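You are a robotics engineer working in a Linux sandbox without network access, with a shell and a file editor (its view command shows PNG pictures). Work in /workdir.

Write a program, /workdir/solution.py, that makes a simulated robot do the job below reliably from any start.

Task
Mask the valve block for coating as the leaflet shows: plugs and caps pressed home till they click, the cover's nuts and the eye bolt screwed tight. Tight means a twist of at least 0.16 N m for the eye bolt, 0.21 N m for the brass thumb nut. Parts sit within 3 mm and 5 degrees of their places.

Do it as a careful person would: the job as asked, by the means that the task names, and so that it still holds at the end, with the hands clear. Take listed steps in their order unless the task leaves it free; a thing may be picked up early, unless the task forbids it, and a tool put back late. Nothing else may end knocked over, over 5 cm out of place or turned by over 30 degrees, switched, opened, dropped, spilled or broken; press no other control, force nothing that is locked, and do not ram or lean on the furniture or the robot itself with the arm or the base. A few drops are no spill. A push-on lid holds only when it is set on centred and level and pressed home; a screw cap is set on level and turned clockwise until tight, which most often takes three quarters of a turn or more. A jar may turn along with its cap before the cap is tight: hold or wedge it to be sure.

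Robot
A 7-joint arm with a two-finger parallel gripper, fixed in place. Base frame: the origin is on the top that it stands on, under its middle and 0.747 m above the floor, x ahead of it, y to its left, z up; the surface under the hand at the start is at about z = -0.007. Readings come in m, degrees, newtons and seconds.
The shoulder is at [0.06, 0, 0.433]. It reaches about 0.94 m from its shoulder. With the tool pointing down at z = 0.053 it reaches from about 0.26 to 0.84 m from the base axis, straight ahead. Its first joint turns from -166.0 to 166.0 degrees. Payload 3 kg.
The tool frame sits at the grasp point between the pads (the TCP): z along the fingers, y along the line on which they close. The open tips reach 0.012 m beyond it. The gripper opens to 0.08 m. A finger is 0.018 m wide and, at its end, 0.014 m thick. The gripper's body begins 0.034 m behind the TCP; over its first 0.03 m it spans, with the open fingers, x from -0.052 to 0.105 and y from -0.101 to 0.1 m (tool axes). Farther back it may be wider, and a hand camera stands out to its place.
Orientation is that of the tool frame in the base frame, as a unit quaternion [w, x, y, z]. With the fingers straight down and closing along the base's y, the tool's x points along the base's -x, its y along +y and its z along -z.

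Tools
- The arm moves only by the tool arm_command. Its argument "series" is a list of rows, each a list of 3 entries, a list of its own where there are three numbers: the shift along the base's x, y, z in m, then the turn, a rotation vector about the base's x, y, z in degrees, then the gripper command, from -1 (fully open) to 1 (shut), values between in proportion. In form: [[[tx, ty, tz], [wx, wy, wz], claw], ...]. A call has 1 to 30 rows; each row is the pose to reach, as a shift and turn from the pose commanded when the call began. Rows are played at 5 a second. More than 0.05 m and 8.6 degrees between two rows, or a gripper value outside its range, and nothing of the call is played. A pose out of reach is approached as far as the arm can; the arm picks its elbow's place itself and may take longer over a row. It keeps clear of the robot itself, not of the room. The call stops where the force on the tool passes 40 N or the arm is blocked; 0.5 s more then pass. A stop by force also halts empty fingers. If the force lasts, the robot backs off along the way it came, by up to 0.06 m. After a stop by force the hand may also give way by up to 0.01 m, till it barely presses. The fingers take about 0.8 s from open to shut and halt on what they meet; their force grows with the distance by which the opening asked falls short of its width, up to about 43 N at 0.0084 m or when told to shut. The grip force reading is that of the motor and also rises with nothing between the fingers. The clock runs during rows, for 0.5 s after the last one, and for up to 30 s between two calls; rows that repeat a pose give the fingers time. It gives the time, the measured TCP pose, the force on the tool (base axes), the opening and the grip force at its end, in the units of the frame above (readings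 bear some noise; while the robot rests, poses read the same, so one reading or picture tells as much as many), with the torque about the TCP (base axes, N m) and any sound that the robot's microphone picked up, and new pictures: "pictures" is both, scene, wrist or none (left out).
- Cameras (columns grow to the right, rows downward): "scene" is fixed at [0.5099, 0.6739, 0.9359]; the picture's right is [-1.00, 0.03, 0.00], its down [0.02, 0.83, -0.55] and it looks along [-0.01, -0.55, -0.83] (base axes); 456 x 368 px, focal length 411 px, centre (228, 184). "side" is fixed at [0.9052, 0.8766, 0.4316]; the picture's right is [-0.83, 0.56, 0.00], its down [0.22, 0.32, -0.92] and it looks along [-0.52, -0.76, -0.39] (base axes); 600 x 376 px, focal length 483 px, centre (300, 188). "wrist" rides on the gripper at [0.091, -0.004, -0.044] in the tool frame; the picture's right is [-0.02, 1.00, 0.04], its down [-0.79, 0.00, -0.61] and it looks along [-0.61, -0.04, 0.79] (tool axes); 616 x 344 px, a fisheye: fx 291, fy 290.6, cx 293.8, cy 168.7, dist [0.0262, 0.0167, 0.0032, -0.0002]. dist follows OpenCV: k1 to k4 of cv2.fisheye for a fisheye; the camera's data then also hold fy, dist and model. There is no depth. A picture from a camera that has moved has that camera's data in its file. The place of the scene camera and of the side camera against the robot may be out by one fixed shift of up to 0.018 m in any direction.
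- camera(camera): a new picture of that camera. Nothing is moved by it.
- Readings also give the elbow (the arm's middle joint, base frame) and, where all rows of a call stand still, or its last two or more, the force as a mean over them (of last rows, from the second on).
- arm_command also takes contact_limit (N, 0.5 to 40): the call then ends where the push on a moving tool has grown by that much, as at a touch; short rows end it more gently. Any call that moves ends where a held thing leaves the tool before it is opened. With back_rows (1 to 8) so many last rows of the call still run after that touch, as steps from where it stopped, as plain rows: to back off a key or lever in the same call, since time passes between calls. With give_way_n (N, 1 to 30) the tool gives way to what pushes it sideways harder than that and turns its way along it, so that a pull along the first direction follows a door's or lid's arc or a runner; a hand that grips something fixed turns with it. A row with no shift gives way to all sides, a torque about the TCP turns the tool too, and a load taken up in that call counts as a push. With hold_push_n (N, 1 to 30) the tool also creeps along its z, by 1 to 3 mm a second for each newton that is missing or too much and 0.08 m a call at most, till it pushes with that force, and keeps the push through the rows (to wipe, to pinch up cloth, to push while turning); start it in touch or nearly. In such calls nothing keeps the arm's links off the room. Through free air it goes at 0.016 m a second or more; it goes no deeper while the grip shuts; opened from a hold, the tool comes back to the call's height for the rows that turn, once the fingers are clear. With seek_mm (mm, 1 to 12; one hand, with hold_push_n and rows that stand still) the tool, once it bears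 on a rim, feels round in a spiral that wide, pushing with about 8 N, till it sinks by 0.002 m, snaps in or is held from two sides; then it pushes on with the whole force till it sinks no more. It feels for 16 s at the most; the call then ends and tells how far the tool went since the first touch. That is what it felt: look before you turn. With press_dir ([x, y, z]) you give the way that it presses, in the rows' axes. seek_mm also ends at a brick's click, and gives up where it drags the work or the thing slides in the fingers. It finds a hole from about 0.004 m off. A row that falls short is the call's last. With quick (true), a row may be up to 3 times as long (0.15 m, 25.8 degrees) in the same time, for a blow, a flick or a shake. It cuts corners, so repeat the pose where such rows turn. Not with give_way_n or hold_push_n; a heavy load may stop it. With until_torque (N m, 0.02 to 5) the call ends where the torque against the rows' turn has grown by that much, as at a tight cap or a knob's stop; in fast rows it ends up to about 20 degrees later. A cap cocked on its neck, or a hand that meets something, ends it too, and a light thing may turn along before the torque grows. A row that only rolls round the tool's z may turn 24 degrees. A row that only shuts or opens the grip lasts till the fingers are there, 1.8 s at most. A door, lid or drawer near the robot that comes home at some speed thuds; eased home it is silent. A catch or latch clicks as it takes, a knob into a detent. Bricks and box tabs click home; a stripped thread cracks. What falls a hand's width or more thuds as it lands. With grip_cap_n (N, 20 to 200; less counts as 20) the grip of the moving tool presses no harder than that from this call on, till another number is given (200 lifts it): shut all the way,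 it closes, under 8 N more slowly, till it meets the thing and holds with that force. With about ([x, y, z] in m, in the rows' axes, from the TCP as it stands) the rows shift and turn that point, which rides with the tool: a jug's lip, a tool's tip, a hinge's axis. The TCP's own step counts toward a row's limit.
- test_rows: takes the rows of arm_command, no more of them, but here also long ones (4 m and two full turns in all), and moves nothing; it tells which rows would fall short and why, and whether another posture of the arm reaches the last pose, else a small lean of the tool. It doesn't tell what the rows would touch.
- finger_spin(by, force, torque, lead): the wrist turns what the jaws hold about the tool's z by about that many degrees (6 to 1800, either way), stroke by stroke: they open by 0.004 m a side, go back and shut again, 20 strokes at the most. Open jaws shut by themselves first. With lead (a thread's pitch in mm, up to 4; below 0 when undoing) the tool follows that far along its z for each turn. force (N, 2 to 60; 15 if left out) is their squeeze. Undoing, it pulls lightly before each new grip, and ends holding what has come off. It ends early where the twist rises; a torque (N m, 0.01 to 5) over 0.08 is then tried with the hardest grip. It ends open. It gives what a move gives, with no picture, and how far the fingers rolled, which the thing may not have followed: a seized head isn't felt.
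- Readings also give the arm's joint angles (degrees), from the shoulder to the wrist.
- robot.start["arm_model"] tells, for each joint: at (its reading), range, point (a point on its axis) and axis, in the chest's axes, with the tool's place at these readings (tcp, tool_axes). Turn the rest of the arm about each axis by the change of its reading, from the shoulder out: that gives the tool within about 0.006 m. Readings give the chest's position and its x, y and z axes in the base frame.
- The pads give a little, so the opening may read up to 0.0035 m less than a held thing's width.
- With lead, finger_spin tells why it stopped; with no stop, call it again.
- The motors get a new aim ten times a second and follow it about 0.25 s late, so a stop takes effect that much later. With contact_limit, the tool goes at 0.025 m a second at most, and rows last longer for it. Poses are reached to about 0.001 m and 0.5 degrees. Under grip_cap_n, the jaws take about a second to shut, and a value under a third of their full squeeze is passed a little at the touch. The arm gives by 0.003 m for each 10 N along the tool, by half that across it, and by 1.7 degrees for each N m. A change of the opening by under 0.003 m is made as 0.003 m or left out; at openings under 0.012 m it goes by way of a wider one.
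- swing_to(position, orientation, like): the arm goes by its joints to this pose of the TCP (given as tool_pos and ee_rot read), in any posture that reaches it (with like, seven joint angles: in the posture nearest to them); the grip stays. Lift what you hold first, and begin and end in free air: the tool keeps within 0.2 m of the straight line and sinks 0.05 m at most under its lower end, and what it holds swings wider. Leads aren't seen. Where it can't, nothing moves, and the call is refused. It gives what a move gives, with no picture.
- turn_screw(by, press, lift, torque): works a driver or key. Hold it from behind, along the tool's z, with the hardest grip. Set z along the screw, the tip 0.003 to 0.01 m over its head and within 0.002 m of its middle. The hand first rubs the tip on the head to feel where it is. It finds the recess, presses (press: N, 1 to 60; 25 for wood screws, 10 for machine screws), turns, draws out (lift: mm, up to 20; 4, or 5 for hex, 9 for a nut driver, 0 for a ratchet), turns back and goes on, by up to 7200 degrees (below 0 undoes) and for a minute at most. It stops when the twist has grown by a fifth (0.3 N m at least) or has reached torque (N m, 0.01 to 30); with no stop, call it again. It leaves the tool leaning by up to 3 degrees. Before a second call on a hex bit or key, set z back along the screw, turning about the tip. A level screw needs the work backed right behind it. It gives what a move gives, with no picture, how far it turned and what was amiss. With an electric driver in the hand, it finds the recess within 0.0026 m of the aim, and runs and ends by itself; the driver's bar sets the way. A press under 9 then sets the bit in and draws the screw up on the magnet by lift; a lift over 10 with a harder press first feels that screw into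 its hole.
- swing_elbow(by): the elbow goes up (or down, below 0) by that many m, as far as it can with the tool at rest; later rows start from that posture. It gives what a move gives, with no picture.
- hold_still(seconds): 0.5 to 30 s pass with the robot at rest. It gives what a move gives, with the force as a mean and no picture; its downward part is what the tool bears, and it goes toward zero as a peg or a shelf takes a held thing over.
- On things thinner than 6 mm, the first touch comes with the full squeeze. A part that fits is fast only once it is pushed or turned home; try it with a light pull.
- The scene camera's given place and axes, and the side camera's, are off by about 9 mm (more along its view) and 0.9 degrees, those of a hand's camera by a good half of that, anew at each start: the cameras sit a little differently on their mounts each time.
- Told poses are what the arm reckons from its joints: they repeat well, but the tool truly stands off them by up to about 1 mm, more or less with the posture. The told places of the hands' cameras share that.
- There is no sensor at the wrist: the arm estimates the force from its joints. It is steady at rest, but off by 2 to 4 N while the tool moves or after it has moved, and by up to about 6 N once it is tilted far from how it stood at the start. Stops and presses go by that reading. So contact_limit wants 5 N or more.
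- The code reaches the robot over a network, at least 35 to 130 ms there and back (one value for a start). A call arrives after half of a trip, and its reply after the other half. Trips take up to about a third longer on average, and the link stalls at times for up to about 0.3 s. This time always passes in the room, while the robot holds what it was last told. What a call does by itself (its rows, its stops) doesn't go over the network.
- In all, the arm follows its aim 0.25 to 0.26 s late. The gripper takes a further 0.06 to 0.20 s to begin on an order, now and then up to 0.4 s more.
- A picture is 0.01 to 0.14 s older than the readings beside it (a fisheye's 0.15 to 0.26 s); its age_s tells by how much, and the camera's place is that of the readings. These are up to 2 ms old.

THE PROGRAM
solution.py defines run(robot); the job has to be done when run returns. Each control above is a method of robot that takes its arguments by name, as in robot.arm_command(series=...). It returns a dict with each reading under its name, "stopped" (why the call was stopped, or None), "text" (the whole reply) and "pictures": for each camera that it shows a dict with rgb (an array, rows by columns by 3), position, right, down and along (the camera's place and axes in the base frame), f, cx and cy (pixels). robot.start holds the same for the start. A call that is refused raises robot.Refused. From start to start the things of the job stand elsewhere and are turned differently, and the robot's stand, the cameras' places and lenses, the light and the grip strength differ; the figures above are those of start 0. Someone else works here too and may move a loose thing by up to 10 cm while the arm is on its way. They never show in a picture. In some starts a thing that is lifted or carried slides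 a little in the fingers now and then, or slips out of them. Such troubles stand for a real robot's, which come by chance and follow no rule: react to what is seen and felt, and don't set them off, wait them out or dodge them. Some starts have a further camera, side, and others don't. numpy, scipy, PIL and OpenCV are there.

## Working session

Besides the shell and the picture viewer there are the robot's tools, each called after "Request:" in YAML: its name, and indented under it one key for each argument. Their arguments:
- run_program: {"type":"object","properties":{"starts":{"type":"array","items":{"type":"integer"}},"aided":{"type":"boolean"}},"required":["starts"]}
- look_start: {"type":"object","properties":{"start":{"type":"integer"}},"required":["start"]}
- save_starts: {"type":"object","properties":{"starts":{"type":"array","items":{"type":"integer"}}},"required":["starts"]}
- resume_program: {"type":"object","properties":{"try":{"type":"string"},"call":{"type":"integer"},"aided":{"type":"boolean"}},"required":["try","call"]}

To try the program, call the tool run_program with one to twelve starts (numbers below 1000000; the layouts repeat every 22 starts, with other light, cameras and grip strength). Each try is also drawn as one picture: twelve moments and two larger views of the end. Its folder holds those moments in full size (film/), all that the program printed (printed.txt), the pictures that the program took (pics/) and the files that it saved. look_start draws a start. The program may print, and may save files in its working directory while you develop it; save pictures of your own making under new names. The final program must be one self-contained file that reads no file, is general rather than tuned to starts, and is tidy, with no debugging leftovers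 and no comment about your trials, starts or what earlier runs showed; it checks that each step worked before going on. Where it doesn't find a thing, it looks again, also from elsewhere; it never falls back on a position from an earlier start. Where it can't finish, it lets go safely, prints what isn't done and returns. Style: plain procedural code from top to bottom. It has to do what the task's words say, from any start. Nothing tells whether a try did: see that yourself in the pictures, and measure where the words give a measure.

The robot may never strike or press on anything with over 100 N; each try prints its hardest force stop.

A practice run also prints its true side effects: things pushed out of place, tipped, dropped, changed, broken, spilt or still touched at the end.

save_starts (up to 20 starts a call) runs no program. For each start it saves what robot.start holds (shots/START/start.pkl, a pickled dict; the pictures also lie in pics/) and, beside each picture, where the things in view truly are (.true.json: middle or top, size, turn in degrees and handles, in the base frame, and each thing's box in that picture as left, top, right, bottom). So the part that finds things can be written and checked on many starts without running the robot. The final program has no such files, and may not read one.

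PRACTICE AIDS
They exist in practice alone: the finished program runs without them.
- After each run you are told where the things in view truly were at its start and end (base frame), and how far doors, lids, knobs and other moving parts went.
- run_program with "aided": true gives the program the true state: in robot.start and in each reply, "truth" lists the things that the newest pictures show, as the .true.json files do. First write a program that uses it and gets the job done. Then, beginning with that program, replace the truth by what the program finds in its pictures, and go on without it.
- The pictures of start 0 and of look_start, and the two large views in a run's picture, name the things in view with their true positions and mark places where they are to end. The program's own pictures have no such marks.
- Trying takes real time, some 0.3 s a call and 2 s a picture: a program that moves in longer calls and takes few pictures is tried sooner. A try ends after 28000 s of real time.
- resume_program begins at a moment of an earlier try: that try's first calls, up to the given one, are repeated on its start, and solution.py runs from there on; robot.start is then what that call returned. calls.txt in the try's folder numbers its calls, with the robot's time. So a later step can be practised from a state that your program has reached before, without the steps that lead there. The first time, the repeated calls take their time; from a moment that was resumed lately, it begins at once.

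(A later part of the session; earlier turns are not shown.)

```bash
cd /workdir && cat src/j_survey.py src/k_grasp.py src/l_find.py
```

```text
# ---------------------------------------------------------------- getting to know the bench

def new_job(robot):
    start = robot.start
    job = Record(robot=robot, limits=np.array(start['arm_model']['range'], float), claw=-1.0,
                 camera_fix=pose(), calibrated=False, bench=-0.005, size=1.0, hues=dict(HUES),
                 block=None, leaflet=None, holder=None, parts=[], seats=list_seats(), filled=set(),
                 held=None, in_hand=None, clicked=False, chance=np.random.default_rng(0))
    take_readings(job, start)
    job.aim, job.mount = job.tool, inverse(job.tool) @ make_view(start['pictures']['wrist']).told
    scene = make_view(start['pictures']['scene'])
    job.middle = turn('z', bearing(on_level(scene, scene.centre, job.bench))) @ [0.45, 0, job.bench]
    job.room = ConvexHull([(-0.08, 0), (-0.08, 0.09), (0.06, 0), (0.06, 0.09)])
    extend_room(job, [circle(0.1) + job.middle, circle(0.05) + job.tool[:3, 3]])
    return job


def locate_block(job):
    """Looks over the bench from high up until the block is seen."""
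    best = 0.35
    for side, far in ((0, 1), (25, 1.1), (-25, 1.1), (0, 1.4), (55, 1), (-55, 1)):
        spot = turn('z', side) @ job.middle * [far, far, 1]
        score, block, size = find_block(look_at(job, spot, 0.48), spot + UP * BLOCK[2], 0.42)
        if score > best:
            best, job.block, job.size = score, block, size
        if best > 0.7:
            break
    if job.block is None:
        raise Trouble('the valve block is not to be seen')
    job.middle = to_base(job.block, (0, -0.08, 0))
    extend_room(job, to_base(job.block, circle(1) * [0.22, 0.2, 0] + [0, -0.08, 0]))


def overview(job, x, y, side=(0, 0, 1), distance=0.46):
    """A look from high up at a place on the bench, given in the block's frame."""
    spot = to_base(job.block, (x, y, -BLOCK[2]))
    spot[:2] *= max(1, 0.33 / length(spot[:2]))
    return look_at(job, spot, distance, job.block[:3, :3] @ side)


def measure_block(job, views):
    """Looks closely at the block from several sides, to fix its place and the camera's seat."""
    views = list(views)
    facing = bearing(job.block[:3, 3])
    for turned, side in ((75, (0, 0, 1)), (60, (0.4, 0.5, 1)), (0, (0.7, 0, 1)), (0, (-0.4, 0, 1)),
                         (-60, (0.4, -0.5, 1)), (-75, (0, 0, 1))):
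        view = look_at(job, to_base(job.block, (0.03, 0, 0)), 0.19, turn('z', facing) @ side, facing + turned)
        view.holes = sight_holes(job, view, 0.008)
        views.append(view)
        calibrate(job, views)
    for view in views:
        view.holes = sight_holes(job, view, 0.002)
    if calibrate(job, views) > 0.6 or sum(len(view.holes) for view in views[-6:]) < 20:
        raise Trouble('the holes of the block do not fit its pattern')
    job.calibrated = True
    return views


def survey(job):
    """Finds the block, the leaflet, the holder and the parts."""
    locate_block(job)
    views = [overview(job, *place) for place in (
        (-0.3, -0.08), (-0.12, 0.12, (0, -0.35, 1)), (0, -0.12), (0.12, 0.12, (0, -0.35, 1)),
        (0.33, 0.03), (0.25, -0.15))]
    for view in views:
        score, block, _ = find_block(view, job.block[:3, 3], 0.2)
        same = score > 0.3 and length((block - job.block)[:3, 3]) < 0.04
        view.holes = sight_holes(job, view, 0.008, block) if same else np.zeros((0, 5))
    calibrate(job, views)
    for x in (-0.25, 0.25, 0):
        score, leaflet = find_leaflet(job, views)
        if score > 0.33:
            break
        views.append(overview(job, x, 0.2, (0, -0.5, 1), 0.55))
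    else:
        raise Trouble('the leaflet is not to be seen')
    job.leaflet = leaflet
    for place in ((0.25, -0.05, (-0.3, -0.3, 1)), (0, -0.2), (-0.25, -0.1)):
        score, job.holder = find_holder(job, views)
        if score > 0.45:
            break
        views.append(overview(job, *place))
    views = measure_block(job, views)
    job.holder = find_holder(job, views[:-6])[1]
    learn_ground(job, views)
    for view in views:
        blank_hand(view, job.mount @ job.camera_fix, FULL_OPENING, 8)
        update_parts(job, view)
    known = np.vstack([part.at for part in job.parts if part.trust > 1] + [box_skin(block_body(job), 1)])
    job.worktop = ConvexHull(known[:, :2])
    extend_room(job, known)
    return views


# ---------------------------------------------------------------- choosing grasps

HOVER = 0.04
PLAY = 0.016


def grip_width(job, kind):
    return job.size * {'cap': 0.0154, 'nut': 0.0265, 'eye bolt': 0.034, 'cover': 0.044}.get(kind, 0.011)


def tilt_of(T):
    return angle_between(T[:3, 2], UP)


def grasp(job, kind, slant, spin=0):
    """The tool's pose in a part's frame: the fingers come in at `slant` to its axis and close across it,
    with the camera on the side of the part's lower end."""
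    ahead = TIP * np.cos(np.radians(slant)) + 0.009 * abs(np.sin(np.radians(slant)))
    height = {'cap': 0.006 + ahead, 'nut': 0.003 + ahead, 'cover': 0.002 + ahead,
              'eye bolt': job.size * 0.0325 + 0.002}.get(kind, job.size * 0.015 + 0.0015 + ahead)
    return pose(turn('z', spin - 90) @ turn('y', 180 - slant), UP * height)


def off_floor(job, T, opening):
    """A grasp, raised if the fingertips would meet the face below."""
    tips = to_base(T, [(x, y, TIP) for x in (-0.009, 0.009) for y in (-0.014 - opening / 2, 0.014 + opening / 2)])
    return shifted(T, UP * max(floor_under(job, T[:3, 3]) + 0.001 - tips[:, 2].min(), 0))


def from_overhead(job, part, poses, opening, costs=0):
    """Yields those of the poses that the hand can sink into from above, the roomiest and easiest first."""
    poses, solids = np.reshape(poses, (-1, 4, 4)), obstacles(job, part)
    openings, gaps = np.zeros(len(poses)) + opening, np.zeros(len(poses))
    for i in np.unique(postures(job, poses)[0]):
        gaps[i] = hand_clearance(job, poses[i], openings[i], solids)
    usable = np.flatnonzero(gaps > 0.0008)
    for way in reachable(job, poses[usable], (costs + 0.002 / np.maximum(gaps, 1e-4))[usable]):
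        way.index = usable[way.index]
        way.opening, way.above = openings[way.index], shifted(way.T, UP * HOVER)
        way.q = nearest_posture(job, way.above, way.q)
        if way.q is not None and all(hand_clearance(job, shifted(way.T, UP * rise), way.opening, solids) > 0.001
                                     for rise in (HOVER / 2, HOVER)):
            yield way


def first(ways):
    return next(ways, None)


def seat_pose(job, seat):
    return job.block @ pose(at=job.size * seat.at)


def load_in_sight(job, T, in_hand):
    """Whether no stud or port lies on the line from the hand camera to a held cap."""
    eye, load = (to_local(job.block, to_base(T, M[:3, 3]))[:2] for M in (job.mount, in_hand))
    line = load + unit(eye - load) * np.arange(0.025, length(eye - load), 0.004)[:, None]
    posts = job.size * np.array([place[1:3] for place in HOLES[:7] + STUDS])
    return length(line[:, None] - posts).min() > 0.01


def way_to_seat(job, part, seat, in_hand):
    """The best tool pose that has a part in its seat, when it is held like that, or None."""
    spins = np.arange(0, 360, 180 if part.kind == 'cover' else 10)
    poses = seat_pose(job, seat) @ pose(turn('z', spins)) @ inverse(in_hand)
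    costs = 2.0 * np.array([part.kind == 'cap' and not load_in_sight(job, T, in_hand) for T in poses])
    return first(from_overhead(job, part, poses, grip_width(job, part.kind) + PLAY / 2, costs))


def fitting_grasps(job, part, T, seat):
    """The grasps (in its frame) by which a part that lies at T could go to its seat, and their costs."""
    tilt, opening, found = tilt_of(T), grip_width(job, part.kind) + PLAY, []
    if tilt < 20:
        spins = range(0, 360, 180 if part.kind in ('cover', 'eye bolt') else 30)
        for slant in (0, -20, 20, -40):
            way = way_to_seat(job, part, seat, inverse(grasp(job, part.kind, slant)))
            found += [(grasp(job, part.kind, slant, spin), way.cost + abs(slant) / 20) for spin in spins if way]
    elif tilt < 150 and part.kind != 'nut':
        for pitch in (35, 42, 48, 53):
            held = grasp(job, part.kind, tilt - pitch)
            held[1, 3] = (off_floor(job, T @ held, opening) - T @ held)[2, 3] / T[2, 1]
            way = way_to_seat(job, part, seat, inverse(held))
            found += [(held, way.cost)] if way else []
    return found


def way_to_fit(job, part, seat):
    """The best way to take a part so that it can go to its seat without a new grip, or None."""
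    grasps = fitting_grasps(job, part, part.T, seat)
    return first(from_overhead(job, part, [part.T @ held for held, _ in grasps],
                               grip_width(job, part.kind) + PLAY, np.array([cost for _, cost in grasps])))


def wrong_way_up(part):
    return tilt_of(part.T) > (20 if part.kind == 'nut' else 150)


def way_to_shift(job, part):
    """The best way to take a part just to lay it elsewhere, or None.
    Grips that are askew or off its middle are a last resort."""
    lying = 20 < tilt_of(part.T) < 150
    corners = to_base(part.T, np.vstack(shape(job, part.kind)))
    handle = to_base(part.T, UP * job.size * (0.0325 if part.kind == 'eye bolt' else 0.026))
    square = (0, 180) if lying or part.kind == 'cover' else range(0, 360, 15)
    any_pitch = (-53, -45, -30, -15, 0, 10, 20, 30)
    aside = 0.03 if part.kind == 'cover' else 0.005
    choices = [(square, any_pitch, [0]), (range(0, 360, 15), any_pitch, [0, -aside, aside])]
    if wrong_way_up(part):
        choices.insert(0, ([0] if lying else square, [-53, -45], [0]))
    for skews, pitches, offsets in choices:
        poses, openings, costs = [], [], []
        for skew, pitch, offset, lean in product(skews, pitches, offsets, (0, -10, 10)):
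            heading = bearing(part.T[:, 0]) - 90 + skew
            R = tool_turn(heading, pitch, lean)
            by_handle = skew in square and part.kind not in ('cap', 'nut', 'cover') and tilt_of(part.T) < 150
            at = (handle if by_handle else part.at) + offset * turn('z', heading)[:, 0]
            opening = 2 * np.abs((corners - at) @ R[:, 1]).max() + 0.008
            if opening < FULL_OPENING:
                askew = 0 if skew in square else min(abs(wrapped(skew, 180)), 15 + abs(wrapped(skew, 90)))
                poses.append(off_floor(job, pose(R, at), opening))
                openings.append(opening)
                costs.append(abs(pitch) / 60 + (abs(lean) + askew) / 15 + abs(offset / aside) / 2)
        way = first(from_overhead(job, part, poses, np.array(openings), np.array(costs)))
        if way:
            return way
    return None


def free_spots(job, part):
    """Places on the bench with room around them, the handiest first."""
    grid = level_grid(np.r_[job.middle[:2], job.bench], 0.42, 0.02).reshape(-1, 3)
    gaps = [box_distance(solid, grid + UP * rise) for solid in obstacles(job, part) for rise in (0.01, 0.08)]
    gap = np.min(gaps + [depth_inside(job.worktop, grid) + 0.045], 0)
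    cost = 0.1 / np.maximum(gap, 1e-3) + ((length(grid[:, :2]) - 0.52) / 0.22) ** 2
    spots = []
    for i in np.argsort(cost):
        if gap[i] > height_of(job, part.kind) and len(spots) < 18 and all(length(grid[i] - spot) > 0.05 for spot in spots):
            spots.append(grid[i])
    return spots


def way_to_lay(job, seat=None):
    """Where to lay the held part down; if a seat is given, so that it can be fitted from there."""
    part, opening = job.held, job.opening + PLAY
    load = to_base(job.in_hand, np.vstack(shape(job, part.kind)))
    height = 0.0005 - (np.vstack([load, finger_skin(opening)]) @ job.rest_turn[2]).min()
    turns, spots = turn('z', np.arange(0, 360, 20)) @ job.rest_turn, free_spots(job, part)
    lays = [pose(turns, spot + UP * height) for spot in spots]
    grasps = fitting_grasps(job, part, lays[0][0] @ job.in_hand, seat)[:4] if seat and lays else []
    for k in range(0, len(lays) if grasps else 0, 3):
        some = np.vstack(lays[k:k + 3])
        picks = [T @ job.in_hand @ held for T in some for held, _ in grasps]
        costs = np.tile([cost for _, cost in grasps], len(some))
        for pick in from_overhead(job, part, picks, opening, costs):
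            way = first(from_overhead(job, part, some[pick.index // len(grasps)], opening))
            if way:
                return way
    for poses in lays:
        way = first(from_overhead(job, part, poses, opening))
        if way:
            return way
    raise Trouble('there is no free place on the bench')


# ---------------------------------------------------------------- finding a part

def is_good_fit(kind, score):
    return score > {'eye bolt': 0.55, 'nut': 0.62}.get(kind, 0.75)


def likeliest(job, views, kinds, near):
    """The best fit among the given kinds, with some favour for a kind's usual tilt: (overlap, pose, kind)."""
    fits = [(score, T, kind) for kind in kinds for score, T in fit_resting(job, views, kind, near)]
    return max(fits, key=lambda fit: fit[0] + 0.03 * (abs(tilt_of(fit[1]) - KINDS[fit[2]].tilts[0]) < 1))


def mouth_darkness(job, view, T, end):
    """How much darker than its rim the middle of a cap's end is."""
    light = [sample(view.log, project(view, to_base(T, job.size * circle(radius) + UP * end)))[:, :2].mean(-1)
             for radius in (0.002, 0.0055)]
    return np.median(light[1]) - np.median(light[0])


def with_mouth_found(job, view, T):
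    """A cap's pose, turned end for end if the view shows that its mouth is at the other end."""
    top = height_of(job, 'cap')
    top_is_seen = to_local(T, view.T[:3, 3])[2] > top / 2
    mouth_is_seen = mouth_darkness(job, view, T, top * top_is_seen) > 0.15
    return T @ pose(turn('y', 180), UP * top) if top_is_seen == mouth_is_seen else T


def by_its_holes(job, view, kind, T):
    """The pose of an upright nut or cover, refined by the holes in its top; None where none is seen."""
    radius, places = (0.0045, (-0.0347, 0.0347)) if kind == 'cover' else (0.0037, (0,))
    expected = [to_base(T, (0, job.size * y, height_of(job, kind))) for y in places]
    pairs = [(at, measure_hole(view, at, job.size * radius, 0.004)) for at in expected]
    pairs = np.array([pair for pair in pairs if pair[1] is not None])
    if len(pairs) == 0:
        return None
    before, after = pairs.mean(0)
    yaw = np.diff([bearing(line) for line in pairs[-1] - pairs[0]])[0]
    return pose(turn('z', yaw), after) @ pose(at=-before) @ T


def has_holes_up(kind, T):
    return kind in ('nut', 'cover') and tilt_of(T) < 20


def inspect(job, part):
    """Looks closely at a part, from above and then from one end, to learn what it is and how it lies."""
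    distance = 0.2 if part.kind == 'cover' else 0.15
    part.T = part.seat = None
    views = [look_at(job, part.at, distance)]
    update_parts(job, views[0])
    score, T, kind = likeliest(job, views, ('cap', 'nut') if part.kind == 'cap' else [part.kind], part.at)
    if is_good_fit(kind, score + 0.05) and kind != 'cover':
        along = unit(T[:3, 2] * [1, 1, 0] + 0.01 * part.at)
        at = middle_of(job, kind, T)
        views.append(look_at(job, at, 0.13, [UP + 1.2 * along, UP - 1.2 * along]))
        score, T, kind = likeliest(job, views, [kind], at)
    if not is_good_fit(kind, score):
        raise Trouble(f'no {part.kind} is to be made out where one was seen')
    if kind == 'cap':
        T = with_mouth_found(job, views[1], T)
    refined = by_its_holes(job, views[0], kind, T) if has_holes_up(kind, T) else None
    part.kind, part.T = kind, T if refined is None else refined
    part.at, part.trust, part.misses = middle_of(job, kind, part.T), 4, 0
    part.seat = first(seat for seat in job.seats if np.allclose(seat_pose(job, seat), T))
    extend_room(job, part.at)
    if part not in job.parts:
        job.parts.append(part)


def candidates(job, kind):
    """The parts not yet fitted that may be of a kind, the most promising first."""
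    parts = [part for part in job.parts if part.seat in job.seats + [None]
             and (part.kind == kind or (part.kind, kind, part.T is None) == ('cap', 'nut', True))]
    return sorted(parts, key=lambda part: (part.misses // 2, not part.seat, part.misses + part.failures,
                                           part.trust < 2, length(part.at - job.middle)))


def search(job, kind):
    """Looks over the bench until a further part of a kind turns up."""
    known = candidates(job, kind)
    x, y, _ = to_local(job.block, job.tool[:3, 3])
    places = [(x, y, UP, 0.3), (x, y)] + sorted(
        [(a, b) for a in (-0.3, -0.1, 0.1, 0.3, 0.5) for b in (-0.25, -0.05, 0.12)],
        key=lambda place: np.hypot(place[0] - x, place[1] - y))
    for place in places:
        try:
            update_parts(job, overview(job, *place))
        except Trouble:
            continue
        if any(part not in known for part in candidates(job, kind)):
            return


def find_part(job, kind):
    """A part of a kind that stands in an open seat, or else a loose one, inspected."""
    searches = 0
    while True:
        if not any(part.misses < 2 + searches for part in candidates(job, kind)):
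            if searches == 3:
                raise Trouble(f'no {kind} is to be found that can be fitted')
            searches += 1
            search(job, kind)
            continue
        part = candidates(job, kind)[0]
        try:
            inspect(job, part)
        except Trouble:
            part.misses += 1
        if part.T is not None and part.kind == kind:
            return part
```

```bash
cd /workdir && cat src/m_handle.py src/n_fasten.py src/o_main.py; cat dev_tail.py; cat build.sh ed.py
```

```text
# ---------------------------------------------------------------- taking, laying and setting parts

def sink(job, T, limit, step=0.004):
    """Goes slowly to a pose, or till the tool touches something; gives the height left to go."""
    move(job, T, step, contact_limit=limit)
    return job.tool[2, 3] - T[2, 3]


def rise(job, by=HOVER):
    reply = move(job, shifted(job.aim, UP * by), 0.012)
    if reply['stopped']:
        raise Trouble(f'the hand could not rise: {reply["stopped"]}')


def check_held(job):
    if job.opening < 0.004:
        raise Trouble(f'the {job.held.kind} is not between the fingers')


def grip(job, kind):
    """Shuts the fingers. A soft cap has to stay round, so it is gripped anew till it is barely squeezed."""
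    if kind != 'cap':
        set_fingers(job, 0, 200 if kind in ('cover', 'nut') else 20)
        return
    width = grip_width(job, kind)
    for attempt in range(10):
        if attempt:
            set_fingers(job, width + 0.006)
        set_fingers(job, width - 0.0011 - 0.0002 * (attempt % 3))
        stay(job, 1)
        if job.squeeze > 1.2 and job.opening > width - 0.0016 - 0.0001 * attempt:
            return


def seen_again(job, view, part):
    """A part's pose as a view shows it now, if it still lies about as it did."""
    def placed(p):
        return pose(turn('z', p[2]), part.at + [p[0], p[1], 0]) @ shifted(part.T, -part.at)

    shows_turn = part.kind == 'cover' or 20 < tilt_of(part.T) < 150
    score, p = refit(job, view, part.kind, placed, [0.001, 0.001, 3 * shows_turn])
    if length(p[:2]) > 0.006 or abs(p[2]) > 12 or not (score is None or is_good_fit(part.kind, score + 0.1)):
        update_parts(job, view)
        raise Trouble(f'the {part.kind} no longer lies as it did')
    refined = by_its_holes(job, view, part.kind, part.T) if part.kind == 'cover' else None
    return placed(p) if refined is None else refined


def pick(job, part, way):
    """Takes a part and lifts it, after a last look at it."""
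    set_fingers(job, way.opening)
    travel(job, way.above, way.q)
    view, in_hand = look(job), inverse(way.T) @ part.T
    if part.seat:
        check_standing(job, view, part)
    T = way.T if part.seat else seen_again(job, view, part) @ inverse(in_hand)
    move_freely(job, shifted(T, UP * 0.025))
    if sink(job, T, 9) > 0.002:
        raise Trouble(f'the hand met something on its way down to the {part.kind}')
    job.held, job.rest_turn, part.seat = part, T[:3, :3], None
    job.in_hand = shifted(in_hand, to_local(job.tool, T[:3, 3]) * [1, 0, 1])
    grip(job, part.kind)
    rise(job)
    check_held(job)


def let_go(job, seat=None):
    """Opens the fingers, notes where the part is left, and lifts the hand clear."""
    part, T = job.held, job.tool @ job.in_hand
    if seat:
        T[:3, 3] = seat_pose(job, seat)[:3, 3]
    set_fingers(job, job.opening + 0.009)
    job.held, part.seat, part.T, part.at = None, seat, T, middle_of(job, part.kind, T)
    rise(job)


def lay_down(job, seat=None):
    way = way_to_lay(job, seat)
    travel(job, way.above, way.q)
    check_held(job)
    sink(job, way.T, 7)
    let_go(job)


def shift_part(job, part, seat):
    """Lays a part where, and so that, it can be taken for its seat."""
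    way = way_to_shift(job, part)
    if way is None:
        raise Trouble(f'the hand cannot get at the {part.kind}')
    pick(job, part, way)
    if wrong_way_up(part) and way.T[2, 0] > 0.6:
        job.rest_turn = tool_turn(0, 30)
    lay_down(job, seat)


def take_for(job, part, seat):
    """Gets a part into the hand with a grip that suits its seat."""
    for _ in range(4):
        way = way_to_fit(job, part, seat)
        if way:
            return pick(job, part, way)
        shift_part(job, part, seat)
        inspect(job, part)
    raise Trouble(f'the {part.kind} will not lie so that it can be fitted')


def cap_slide(job):
    """How far the held cap has slid up in the fingers, by its outline in the hand camera's picture."""
    view, T = look(job), job.tool @ job.in_hand
    crop = close_up(view, middle_of(job, 'cap', T), 0.033)
    slides = np.linspace(-0.008, 0.008, 33)
    matches = [outline_match(crop, silhouette(crop, shape(job, 'cap'), shifted(T, UP * by))) for by in slides]
    if max(matches) < 0.35:
        raise Trouble('the cap is not to be seen between the fingers')
    return slides[np.argmax(matches)]


def slip_over_stud(job, T, depth):
    """Lowers a cap over its stud. Its grip is too light to feel a miss, which shows as a slide instead."""
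    slide = cap_slide(job)
    if abs(slide) > 0.003:
        raise Trouble('the cap has slid in the fingers')
    move_freely(job, shifted(T, UP * (depth + 0.006)))
    move(job, shifted(T, UP * (depth - 0.006 - slide)), 0.002)
    if load_in_sight(job, T, job.in_hand) and abs(cap_slide(job) - slide) > 0.0025:
        raise Trouble('the cap does not go onto its stud')
    move(job, shifted(T, UP * 0.003), 0.003)


def feel_into_seat(job, T, depth):
    """Lowers the held part into its seat, and feels around for it if the part bears on the rim."""
    enough = min(0.6 * depth, 0.004)
    move_freely(job, shifted(T, UP * (depth + 0.008)))
    if sink(job, T, 8, 0.002) > enough:
        stay(job, 5, hold_push_n=8, seek_mm=4, press_dir=[0, 0, -1])
        if sink(job, shifted(job.aim, UP * (T - job.aim)[2, 3]), 8, 0.002) > enough:
            raise Trouble(f'the {job.held.kind} does not go into its place')


def set_in(job, seat):
    """Carries the held part to its seat, lowers it in and lets go."""
    way = way_to_seat(job, job.held, seat, job.in_hand)
    if way is None:
        raise Trouble(f'the {seat.kind} cannot be brought to its place in this grip')
    travel(job, way.above, way.q)
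    check_held(job)
    depth = job.size * (seat.rim - seat.at[2])
    job.clicked = False
    if seat.kind == 'cap':
        slip_over_stud(job, way.T, depth)
    else:
        feel_into_seat(job, way.T, depth)
    let_go(job, seat)


# ---------------------------------------------------------------- pressing and screwing home

THREAD_PITCH = 0.00125


def check_standing(job, view, part):
    """Makes sure that a view shows the part's colour where its head should be."""
    crop = part_crop(job, view, part.kind, part.at)
    head = silhouette(crop, shape(job, part.kind)[-1:], part.T) > 0
    if np.mean(crop.votes[head] > 0) < 0.6:
        raise Trouble(f'the {part.kind} is not seen to stand in its place')


def home_pose(job, part):
    return shifted(part.T, UP * (job.block[2, 3] + job.size * ORDER[part.kind][1] - part.T[2, 3]))


def press_home(job, part):
    """Presses on a plug or cap with the shut fingers, harder each time, till it clicks."""
    top = to_base(home_pose(job, part), UP * height_of(job, part.kind))
    heading, pitch = (v.ravel() for v in np.meshgrid(np.arange(0, 360, 15.0), [0, -15, 15, -30]))
    R = tool_turn(heading, pitch)
    tips = np.c_[0.009 * np.sign(pitch), 0 * pitch, 0 * pitch + TIP]
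    way = first(from_overhead(job, part, pose(R, top - np.einsum('nij,nj->ni', R, tips)), 0, np.abs(pitch) / 5))
    if way is None:
        raise Trouble(f'the hand cannot get over the {part.kind}')
    travel(job, way.above, way.q)
    set_fingers(job, 0)
    check_standing(job, look(job), part)
    for force in (20, 28, 35):
        if job.clicked:
            break
        move_freely(job, shifted(way.T, UP * 0.005), 0.008)
        sink(job, shifted(way.T, -UP * 0.01), force, 0.001)
    move_freely(job, way.above, 0.012)
    if not job.clicked:
        raise Trouble(f'the {part.kind} does not click home')


def roll(job, angle, shift=(0, 0, 0), **options):
    """Rolls the upright tool clockwise by an angle."""
    count = int(abs(angle) / 23) + 1
    rows = [[(share * np.array(shift)).tolist(), [0, 0, float(-share * angle)], job.claw]
            for share in np.arange(1, count + 1) / count]
    aim = pose(turn('z', -angle) @ job.aim[:3, :3], job.aim[:3, 3] + shift)
    return call(job, 'arm_command', aim, series=rows, **options)


def room_to_roll(job, part, way, sense):
    """How far the open hand can roll from a grip, clockwise (1) or back (-1)."""
    solids, most = obstacles(job, part), abs(job.limits[6, max(sense, 0)] - way.q[6]) - 10
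    for angle in np.arange(5, most + 5, 5):
        if hand_clearance(job, way.T @ pose(turn('z', sense * angle)), way.opening, solids) < 0.004:
            return angle - 5
    return max(most, 0)


def stroke(job, part, angle, opening):
    """Grips a part, turns it clockwise and lets go. Gives the angle rolled, and the twist that was left
    at its end: the torque reading drifts while the arm moves, so only its drop on letting go counts."""
    start = job.q[6]
    set_fingers(job, 0, 200 if part.kind == 'nut' else 20)
    if job.opening < 0.004:
        raise Trouble(f'the {part.kind} is not between the fingers')
    roll(job, angle, -UP * THREAD_PITCH * angle / 360, until_torque=0.6 if part.kind == 'nut' else 0.35)
    held = job.twist
    set_fingers(job, opening)
    return job.q[6] - start, held - job.twist


def screw_home(job, part):
    """Screws a nut or the eye bolt down, stroke by stroke, till two strokes have found it tight."""
    is_nut, home = part.kind == 'nut', home_pose(job, part)
    spins = range(0, 360, 20) if is_nut else (90, 270)
    grips = [shifted(home @ grasp(job, part.kind, 0, spin), UP * (0.002 if is_nut else 0.015)) for spin in spins]
    ways = list(from_overhead(job, part, grips, grip_width(job, part.kind) + 0.009))[:6]
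    for way in ways:
        way.ahead, way.back = room_to_roll(job, part, way, 1), room_to_roll(job, part, way, -1)
    way = max(ways, key=lambda other: min(other.ahead + other.back, 200) - other.cost, default=None)
    if way is None or way.ahead + way.back < (40 if is_nut else 90):
        raise Trouble(f'the hand has no room to turn the {part.kind}')
    sweep = way.ahead + way.back if is_nut else min((way.ahead + way.back) // 90 * 90, 180)
    travel(job, way.above, way.q)
    set_fingers(job, way.opening)
    if is_nut:
        check_standing(job, look(job), part)
    if sink(job, way.T, 9) > 0.002:
        raise Trouble(f'the hand met something on its way down to the {part.kind}')
    room, twists = way.ahead, []
    while sum(twist >= TIGHT[part.kind] for twist in twists) < 2:
        if part.turned > 11 * 360 or len(twists) > 12:
            raise Trouble(f'the {part.kind} does not come tight')
        if room < 35:
            roll(job, -sweep, way.T[:3, 3] - job.aim[:3, 3])
            room += sweep
        angle, twist = stroke(job, part, min(room, 80) if twists else room, way.opening)
        room, part.turned = room - angle, part.turned + angle
        twists = twists + [twist] if twist > 0.07 else []
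    rise(job)
    if part.turned < 4 * 360:
        raise Trouble(f'the {part.kind} binds before it is down')


# ---------------------------------------------------------------- the job

def difficulty(job, part, seat):
    return min([cost for _, cost in fitting_grasps(job, part, part.T, seat)], default=np.inf)


def bring_to_seat(job, part):
    """Sets a part into the open seat that is hardest to get at, if need be by way of the easiest."""
    seats = [seat for seat in job.seats if seat.kind == part.kind]
    costs = [difficulty(job, part, seat) for seat in seats]
    stages = [seats[np.argmax(costs)]]
    if min(costs) < max(costs) == np.inf:
        stages.insert(0, seats[np.argmin(costs)])
    for seat in stages:
        take_for(job, part, seat)
        set_in(job, seat)
    part.failures = part.turned = 0


def fasten(job, part):
    if part.kind in TIGHT:
        screw_home(job, part)
    elif part.kind != 'cover':
        press_home(job, part)
    part.T = home_pose(job, part)
    job.filled.add(part.seat.hole)
    job.seats.remove(part.seat)


def free_the_hand(job):
    """Gets the hand clear and empty after a step that went wrong."""
    for _ in range(3):
        try:
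            rise(job, max(job.block[2, 3] + 0.07 - job.tool[2, 3], 0.002))
            if job.held and job.opening < 0.004:
                job.parts.remove(job.held)
                job.held = None
            if job.held:
                lay_down(job)
            return
        except Trouble as trouble:
            print(f'While freeing the hand: {trouble}.')
    raise Trouble('the hand cannot be freed')


def fit_next(job):
    """Fits one more part, of the kind that is next in the order."""
    kind = job.seats[0].kind
    for _ in range(10):
        part = find_part(job, kind)
        try:
            if not part.seat or (part.failures > 1 and not part.turned):
                bring_to_seat(job, part)
            return fasten(job, part)
        except Trouble as trouble:
            print(f'Trying again, since {trouble}.')
            part.failures += 1
            free_the_hand(job)
    raise Trouble(f'no try with a {kind} has worked')


def run(robot):
    job = new_job(robot)
    try:
        survey(job)
        while job.seats:
            fit_next(job)
    except Trouble as trouble:
        print(f'Stopped, since {trouble}. Not fitted: {", ".join(seat.kind for seat in job.seats)}.')
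    rise(job, 0.08)

# ---- dev harness
import pickle,time,copy,sys,os
np.set_printoptions(precision=4,suppress=True,linewidth=200)
class Logged:
    def __init__(s,robot,n=0):
        s.r=robot; s.start=robot.start; s.Refused=robot.Refused; s.n=n; s.f=open('log.txt','w',buffering=1); s.last=None; s.t=0
    def __getattr__(s,name):
        def f(**a):
            b={k:v for k,v in a.items() if k not in('series','position','orientation','like')}
            if 'series' in a: b['rows']=(len(a['series']),np.round(np.array(a['series'][-1][0])*1000,1).tolist(),round(float(length(a['series'][-1][1])),1),round(a['series'][-1][2],2))
            try: r=getattr(s.r,name)(**a)
            except s.Refused as e:
                print('REFUSED',name,b,e,file=s.f); raise
            s.n+=1; s.last=r; s.t=r.get('time_s',s.t)
            if name=='camera': return r
            extra=[l for l in r['text'].split('\n') if l.split(':')[0] not in('time_s','tool_pos','ee_rot','wrist_force','mean force','wrist_torque','opening','gripper_force','joint angles','elbow','chest position','chest axes',"joints allow a turn about the tool's z of")]
            if name=='hold_still' and not extra: return r
            if 'like' in a: b=dict(q=np.round(r['joint angles']).astype(int).tolist(),dq=int(np.abs(np.array(a['like'])-r['joint angles']).max()),err=round(1000*float(length(np.array(a['position'])-r['tool_pos'])),1))
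            print(s.n,r['time_s'],name[:5],b,r['tool_pos'],'F',r['wrist_force'],'M',r['wrist_torque'][2],'o',r['opening'],r['gripper_force'],*extra,file=s.f)
            return r
        return f
def say(job,*a): print('   #',*a,file=job.robot.f)
def checkpoint(job,**more):
    r=job.robot; job.robot=None
    pickle.dump((job,more),open(f'ck_{r.n}.pkl','wb')); job.robot=r; say(job,'checkpoint',r.n)
class Unp(pickle.Unpickler):
    def find_class(s,m,n): return Record if n in('Record','SimpleNamespace') else super().find_class(m,n)
import types
Record.__reduce__=lambda s:(types.SimpleNamespace,(),vars(s))
def restore(robot,path):
    job,more=Unp(open('/workdir/runs/'+path,'rb')).load(); job.robot=Logged(robot,int(path.split('_')[-1][:-4])); take_readings(job,robot.start); return job,more
def true_near(job,at):
    r=job.robot.camera(camera='wrist'); T=r.get('truth') or []
    T=T['things'] if isinstance(T,dict) else T
    if T:
        t=min((t for t in T if t['size'][0]<.11),key=lambda t:length(np.array(t['centre'])-at)); say(job,'TRUE',t['name'],t['centre'],'tilt',t.get('tilt'),'yaw',t.get('yaw'),'blk',(to_local(job.block,t['centre'])*1000).round(1)); return t
def spy(name,show):
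    f=globals()[name]
    def g(job,*a,**k):
        try: r=f(job,*a,**k)
        except Trouble as e:
            if not getattr(e,'said',0): say(job,'TROUBLE in',name,e); e.said=1
            raise
        t=show(job,r,*a)
        if t is not None: say(job,name,*t)
        return r
    globals()[name]=g
R3=lambda v:np.round(v,3).tolist()
spy('likeliest',lambda j,r,v,*a:(len(v),r[2],round(r[0],2),'tilt',round(tilt_of(r[1])),R3(middle_of(j,r[2],r[1]))))
spy('mouth_darkness',lambda j,r,v,T,e:(round(r,2),'angle',round(angle_between(to_local(T,v.T[:3,3]),UP)),'call',j.robot.n))
spy('refit',lambda j,r,*a:(r[0] and round(r[0],2),np.round(r[1]*[1000,1000,1],1)))
for n in ('inspect','pick','shift_part','lay_down','search'): spy(n,lambda j,r,*a:())
spy('set_in',lambda j,r,*a:(r,))
def slim(v): return dict(vars(v),rgb=np.uint8(v.rgb),log=None,free=v.free>.5)
spy('by_its_holes',lambda j,r,v,k,T:(r is not None and ((r-T)[:2,3]*1000).round(1),))
for n in ('press_home','screw_home','bring_to_seat','free_the_hand','check_standing','find_part'): spy(n,lambda j,r,*a:None)
spy('stroke',lambda j,r,p,*a:(round(r[0]),round(r[1],2),round(p.turned)) if r[1]>.05 else None)
def truth_of(job,at):
    T=job.robot.last.get('truth') or []
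    T=T['things'] if isinstance(T,dict) else T
    T=[t for t in T if t['size'][0]<.11]
    return min(T,key=lambda t:length(np.array(t['centre'])-at)) if T else None
def load_err(job):
    e=middle_of(job,job.held.kind,job.tool@job.in_hand); t=truth_of(job,e)
    return ('err',((t['centre']-e)@turn('z',bearing(job.tool[:,0]))*1000).round(1),t['tilt']) if t else ()
spy('cap_slide',lambda j,r:(round(r*1000,1),*load_err(j),j.opening,j.squeeze,'call',j.robot.n))
_fn=fit_next
def fit_next(job):
    checkpoint(job); say(job,'=====',job.seats[0].kind,job.robot.n,job.robot.t,time.strftime('%H:%M'))
    _fn(job)
_nj=new_job
def new_job(robot): return _nj(Logged(robot))
#!/bin/bash
# usage: build.sh files...   -> solution.py
cd /workdir; cat "$@" > solution.py
def sub(f,a,b):
    import glob; f=glob.glob(f'/workdir/src/{f}_*.py')[0] if len(f)==1 else f
    s=open(f).read(); assert s.count(a)==1,(f,s.count(a),a); open(f,'w').write(s.replace(a,b))
def redef(f,name,new):
    import glob,re; f=glob.glob(f'/workdir/src/{f}_*.py')[0] if len(f)==1 else f
    s=open(f).read(); a=s.index(f'def {name}('); b=s.index('\n\n\n',a)+3
    open(f,'w').write(s[:a]+(new.strip('\n')+'\n\n\n' if new.strip() else '')+s[b:])
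```

```bash
cd /workdir && cat S.sh Q.sh G.sh V.py devlib.py m3.py P.sh t7.py; nproc; free -g | head -2; du -sh runs
```

```text
#!/bin/bash
# S.sh run : per-start summary of parts and troubles
for d in /workdir/runs/$1_start*; do echo; echo == $(basename $d); grep -n "=====\|TROUBLE\|# search" $d/log.txt | sed 's/: *# / /; s/; the commanded.*//; s/TROUBLE in //' | cut -c1-110 | awk '/=====/{printf "%s ",$3":"$(NF-2); next}{k=$0; sub(/^[0-9]+/,"",k); if(k!=last) printf "\n  L%s | ",$0; else printf "+"; last=k}'; done; echo
#!/bin/bash
# Q.sh run from to [width]: compact slice of log.txt by line numbers
sed -n "$2,$3p" /workdir/runs/$1/log.txt | grep -v " hold_" | sed "s/stops so far: [0-9]*, the hardest at [0-9]* N//; s/'//g; s/grip_cap_n/g/; s/contact_limit/cl/; s/until_torque/ut/; s/rows: //; s/arm_c //; s/the force on the tool changed by as much.*/touch/; s/; the commanded.*//; s/, / /g; s/\b0\.\([0-9]\)/.\1/g; s/^ *# /# /" | cut -c1-${4:-150}
#!/bin/bash
# G.sh run_dir from_pattern : compact log
grep '#' /workdir/runs/$1/log.txt | cut -c5-${3:-140} | sed 's/masking //; s/yellow stud //; s/brass thumb //' | grep -v "likeliest 1\|^ pick\|^ inspect\|^ lay_down\|^ set_in\|checkpoint" | sed -n "/$2/,\$p"
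# V.py run:call ...  -> v/a.png
from devlib import *
ims=[]
for a in sys.argv[1:]:
    if ':' in a: run,a=a.split(':')
    v=view_at(run,int(a)); ims.append(text(bgr(v),f'{run} {v.call}'))
tile(ims,min(len(ims),2 if len(ims)<5 else 3),scale=1 if len(ims)<5 else .75)
import glob,pickle,sys,time,os,json
import numpy as np, cv2
from sheet import sheet
from truthlib import truth
np.set_printoptions(precision=4,suppress=True,linewidth=200)
_src=''.join(open(f).read() for f in sorted(glob.glob('/workdir/src/*.py')))
open('/tmp/allsrc.py','w').write(_src)
exec(compile(_src,'/tmp/allsrc.py','exec'))
def rpose(r): return pose(Rotation.from_quat(r['ee_rot'],scalar_first=True).as_matrix(),r['tool_pos'])
def lookout(s):
    st,log=pickle.load(open(glob.glob(f'/workdir/runs/00[5-7]_start{s}/log.pkl')[0],'rb'))
    vs=[]
    for r,p in log:
        v=make_view(p); blank_hand(v,inverse(rpose(r))@v.told,.08,25); vs.append(v)
    return vs
def show(log): return np.clip(np.exp(log)-8,0,255).astype(np.uint8)[...,::-1].copy()
def gray(a,lo,hi): return cv2.cvtColor(np.clip((a-lo)/(hi-lo)*255,0,255).astype(np.uint8),cv2.COLOR_GRAY2BGR)
def pic(f):
    p=json.load(open(f.replace('.png','.json'))); p['rgb']=cv2.imread(f)[...,::-1]
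    for k in('position','right','down','along','dist'):
        if k in p:p[k]=np.array(p[k])
    return make_view(p)
def drawbox(im,v,b,col=(0,255,0)):
    import itertools
    C=np.array(list(itertools.product((-1,1),repeat=3)))
    for a in C:
        for c in C:
            if (a!=c).sum()==1:
                P=to_base(b.T,np.linspace(a,c,8)*b.half); cv2.polylines(im,[np.round(project(v,P)*8).astype(np.int32)],False,col,1,cv2.LINE_AA,3)
def bgr(v): return np.clip(v.rgb,0,255).astype(np.uint8)[...,::-1].copy()
def fat(d):
    v=Record(**d); v.rgb=v.rgb.astype(np.float32); v.log=np.log(cv2.GaussianBlur(v.rgb,(0,0),.6)+8); v.free=v.free.astype(np.float32); return v
def loadrun(d):
    job,views,close=pickle.load(open(d+'/log.pkl','rb'))
    return job,[fat(v) for v in views],[(p,fat(a),fat(b)) for p,a,b in close]
def overlay(j,v,kind,T,at,votes=True):
    c=part_crop(j,v,kind,at); im=bgr(c); im=np.uint8(np.clip(im*min(2.,110/(np.median(im.max(-1))+1)),0,255))
    if votes: cv2.drawContours(im,cv2.findContours(np.uint8(c.votes>0),1,1)[0],-1,(255,0,255),1)
    if T is not None:
        cv2.drawContours(im,cv2.findContours(silhouette(c,shape(j,kind),T),1,1)[0],-1,(255,255,255),1)
        cv2.circle(im,tuple(project(c,T[:3,3]).astype(int).tolist()),2,(0,255,255),-1)
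    return im
NAMES={'red':'red','blu':'blue','gre':'green','yel':'cap','bra':'nut','eye':'eye bolt','fla':'cover'}
def text(im,t,y=14): cv2.putText(im,t,(3,y),0,.45,(255,255,255),1); return im
class Unp(pickle.Unpickler):
    def find_class(s,m,n): return Record if n in('Record','SimpleNamespace') else super().find_class(m,n)
def ck(p): return Unp(open('/workdir/runs/'+p,'rb')).load()
def job_at(run,call):
    ns=sorted(int(f.split('_')[-1][:-4]) for f in glob.glob(f'/workdir/runs/{run}/ck_*.pkl'))
    n=max([n for n in ns if n<=call] or ns[:1]); return ck(f'{run}/ck_{n}.pkl')[0]
def view_at(run,call,j=None,opening=.03):
    """first picture taken at or after this call"""
    calls=[int(l.split()[0].rstrip(':.')) for l in open(f'/workdir/runs/{run}/calls.txt') if 'camera' in l]
    fs=sorted((f for f in glob.glob(f'/workdir/runs/{run}/pics/*_wrist.png') if not os.path.basename(f).startswith('000')),key=lambda f:int(os.path.basename(f).split('_')[0]))
    assert len(fs)==len(calls),(len(fs),len(calls))
    k=next(i for i,c in enumerate(calls) if c>=call); v=pic(fs[k]); v.call=calls[k]
    if j: v.T=v.told@j.camera_fix; blank_hand(v,j.mount@j.camera_fix,opening,5)
    return v
def tile(ims,n,out='v/a.png',scale=1):
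    ims=[cv2.resize(i,None,fx=scale,fy=scale,interpolation=cv2.INTER_AREA) for i in ims]
    while len(ims)%n: ims.append(ims[0]*0)
    cv2.imwrite('/workdir/'+out,np.vstack([np.hstack(ims[i:i+n]) for i in range(0,len(ims),n)]))
def run(robot):
    job,m=restore(robot,'036_start0/ck_350.pkl'); part,way=m['part'],m['way']
    true_near(job,part.at)
    roll(job,-180)
    for f,tq in ((20,.35),(20,.35),(20,.5),(200,.5),(200,.65),(200,.8),(200,1.0)):
        a=set_fingers(job,0,f)
        b=roll(job,35,step=6,until_torque=tq)
        c=set_fingers(job,way.opening)
        say(job,f,tq,a['wrist_torque'][2],b['wrist_torque'][2],c['wrist_torque'][2],b['stopped'],b['opening'],b['gripper_force'],b.get('heard'),job.q[6]); t=true_near(job,part.at)
        roll(job,wrapped(bearing(job.tool[:,0])-t['yaw'],180))
export OMP_NUM_THREADS=1 OPENBLAS_NUM_THREADS=1; (python3 t7.py "range(0,11)" $1 > /tmp/a.txt 2>&1 & python3 t7.py "range(11,22)" $1 > /tmp/b.txt 2>&1; wait); cat /tmp/a.txt /tmp/b.txt
# offline planning test
from devlib import *
B=pickle.load(open('blocks.pkl','rb'))
LIM=np.array([[-164,164],[-99,99],[-164,164],[6,174],[-164,164],[-33,179],[-209,119.]])
def mkjob(s,seed=0):
    rng=np.random.default_rng(seed*100+s)
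    j=Record(**vars(B[s])); j.bench=j.block[2,3]-j.size*BLOCK[2]; j.limits=LIM; j.held=None; j.chance=rng; j.opening=.03; j.parts=[]
    j.middle=to_base(j.block,(0,-.08,0)); j.q=np.array([bearing(j.middle),5,0,142,0,33,0.])
    for t in truth(s):
        k=NAMES.get(t['name'][:3])
        if k:
            T=resting_pose(j,k,*t['centre'][:2],t['yaw'] if k=='cover' and seed==0 else rng.uniform(0,360),KINDS[k].tilts[0],j.bench)
            j.parts.append(Record(kind=k,at=middle_of(j,k,T),T=T,seat=None))
    j.room=ConvexHull([(-0.08, 0), (-0.08, 0.09), (0.06, 0), (0.06, 0.09)])
    extend_room(j, to_base(j.block, circle(1) * [0.22, 0.2, 0] + [0, -0.08, 0]))
    known=np.vstack([p.at for p in j.parts]+[box_skin(block_body(j),1)]); j.worktop=ConvexHull(known[:,:2]); extend_room(j,known)
    return j
def go(j,w):
    r=route(j,w.q); S=obstacles(j); c=[round(1000*clearance(j,q,S)) for q in (j.q,w.q)]; j.q=w.q; return "" if r else f"!ROUTE{c}"
if __name__=='__main__':
  for s in eval(sys.argv[1]):
    j=mkjob(s,int(sys.argv[2])); t0=time.time(); out=[]
    for seat in list_seats():
        ps=[p for p in j.parts if p.kind==seat.kind and not p.seat]
        if not ps: out.append('-'); continue
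        p=ps[0]; o=seat.kind[:2]
        if not fitting_grasps(j,p,p.T,seat): o+='!SEAT'
        for k in range(3):
            w=way_to_fit(j,p,seat)
            if w or 'SEAT' in o: break
            w=way_to_shift(j,p)
            if not w: o+=f'!SHIFT{p.at.round(2)}'; break
            j.opening=w.opening; o+=go(j,w)
            sk=abs(w.T[:3,1]@p.T[:3,1 if p.kind=='cover' else 2])
            o+='s' if sk<.2 else f'R{np.degrees(np.arcsin(min(sk,1))):.0f}'
            j.held=p; j.in_hand=inverse(w.T)@p.T; j.rest_turn=w.T[:3,:3]; j.opening-=.008
            try: w=way_to_lay(j,seat)
            except Trouble: o+='!LAY'; w=None; break
            o+=go(j,w); p.T=w.T@j.in_hand; a=middle_of(j,p.kind,p.T); p.T=resting_pose(j,p.kind,a[0],a[1],bearing(p.T[:,0]),KINDS[p.kind].tilts[0],j.bench); p.at=middle_of(j,p.kind,p.T); j.held=None; w=None
        if w:
            j.opening=w.opening; o+=go(j,w); j.held=p; j.in_hand=inverse(w.T)@p.T; j.opening=grip_width(j,p.kind)
            w=way_to_seat(j,p,seat,j.in_hand)
            o+=go(j,w) if w else '!PLACE'
        else: o+='!'
        j.held=None; p.seat=seat; p.T=seat_pose(j,seat); out.append(o)
    print(s,f'r{length(j.block[:2,3]):.2f}',' '.join(out),round(time.time()-t0),flush=True)
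2
               total        used        free      shared  buff/cache   available
Mem:               3           0           3           0           0           3
1.7G	runs
```

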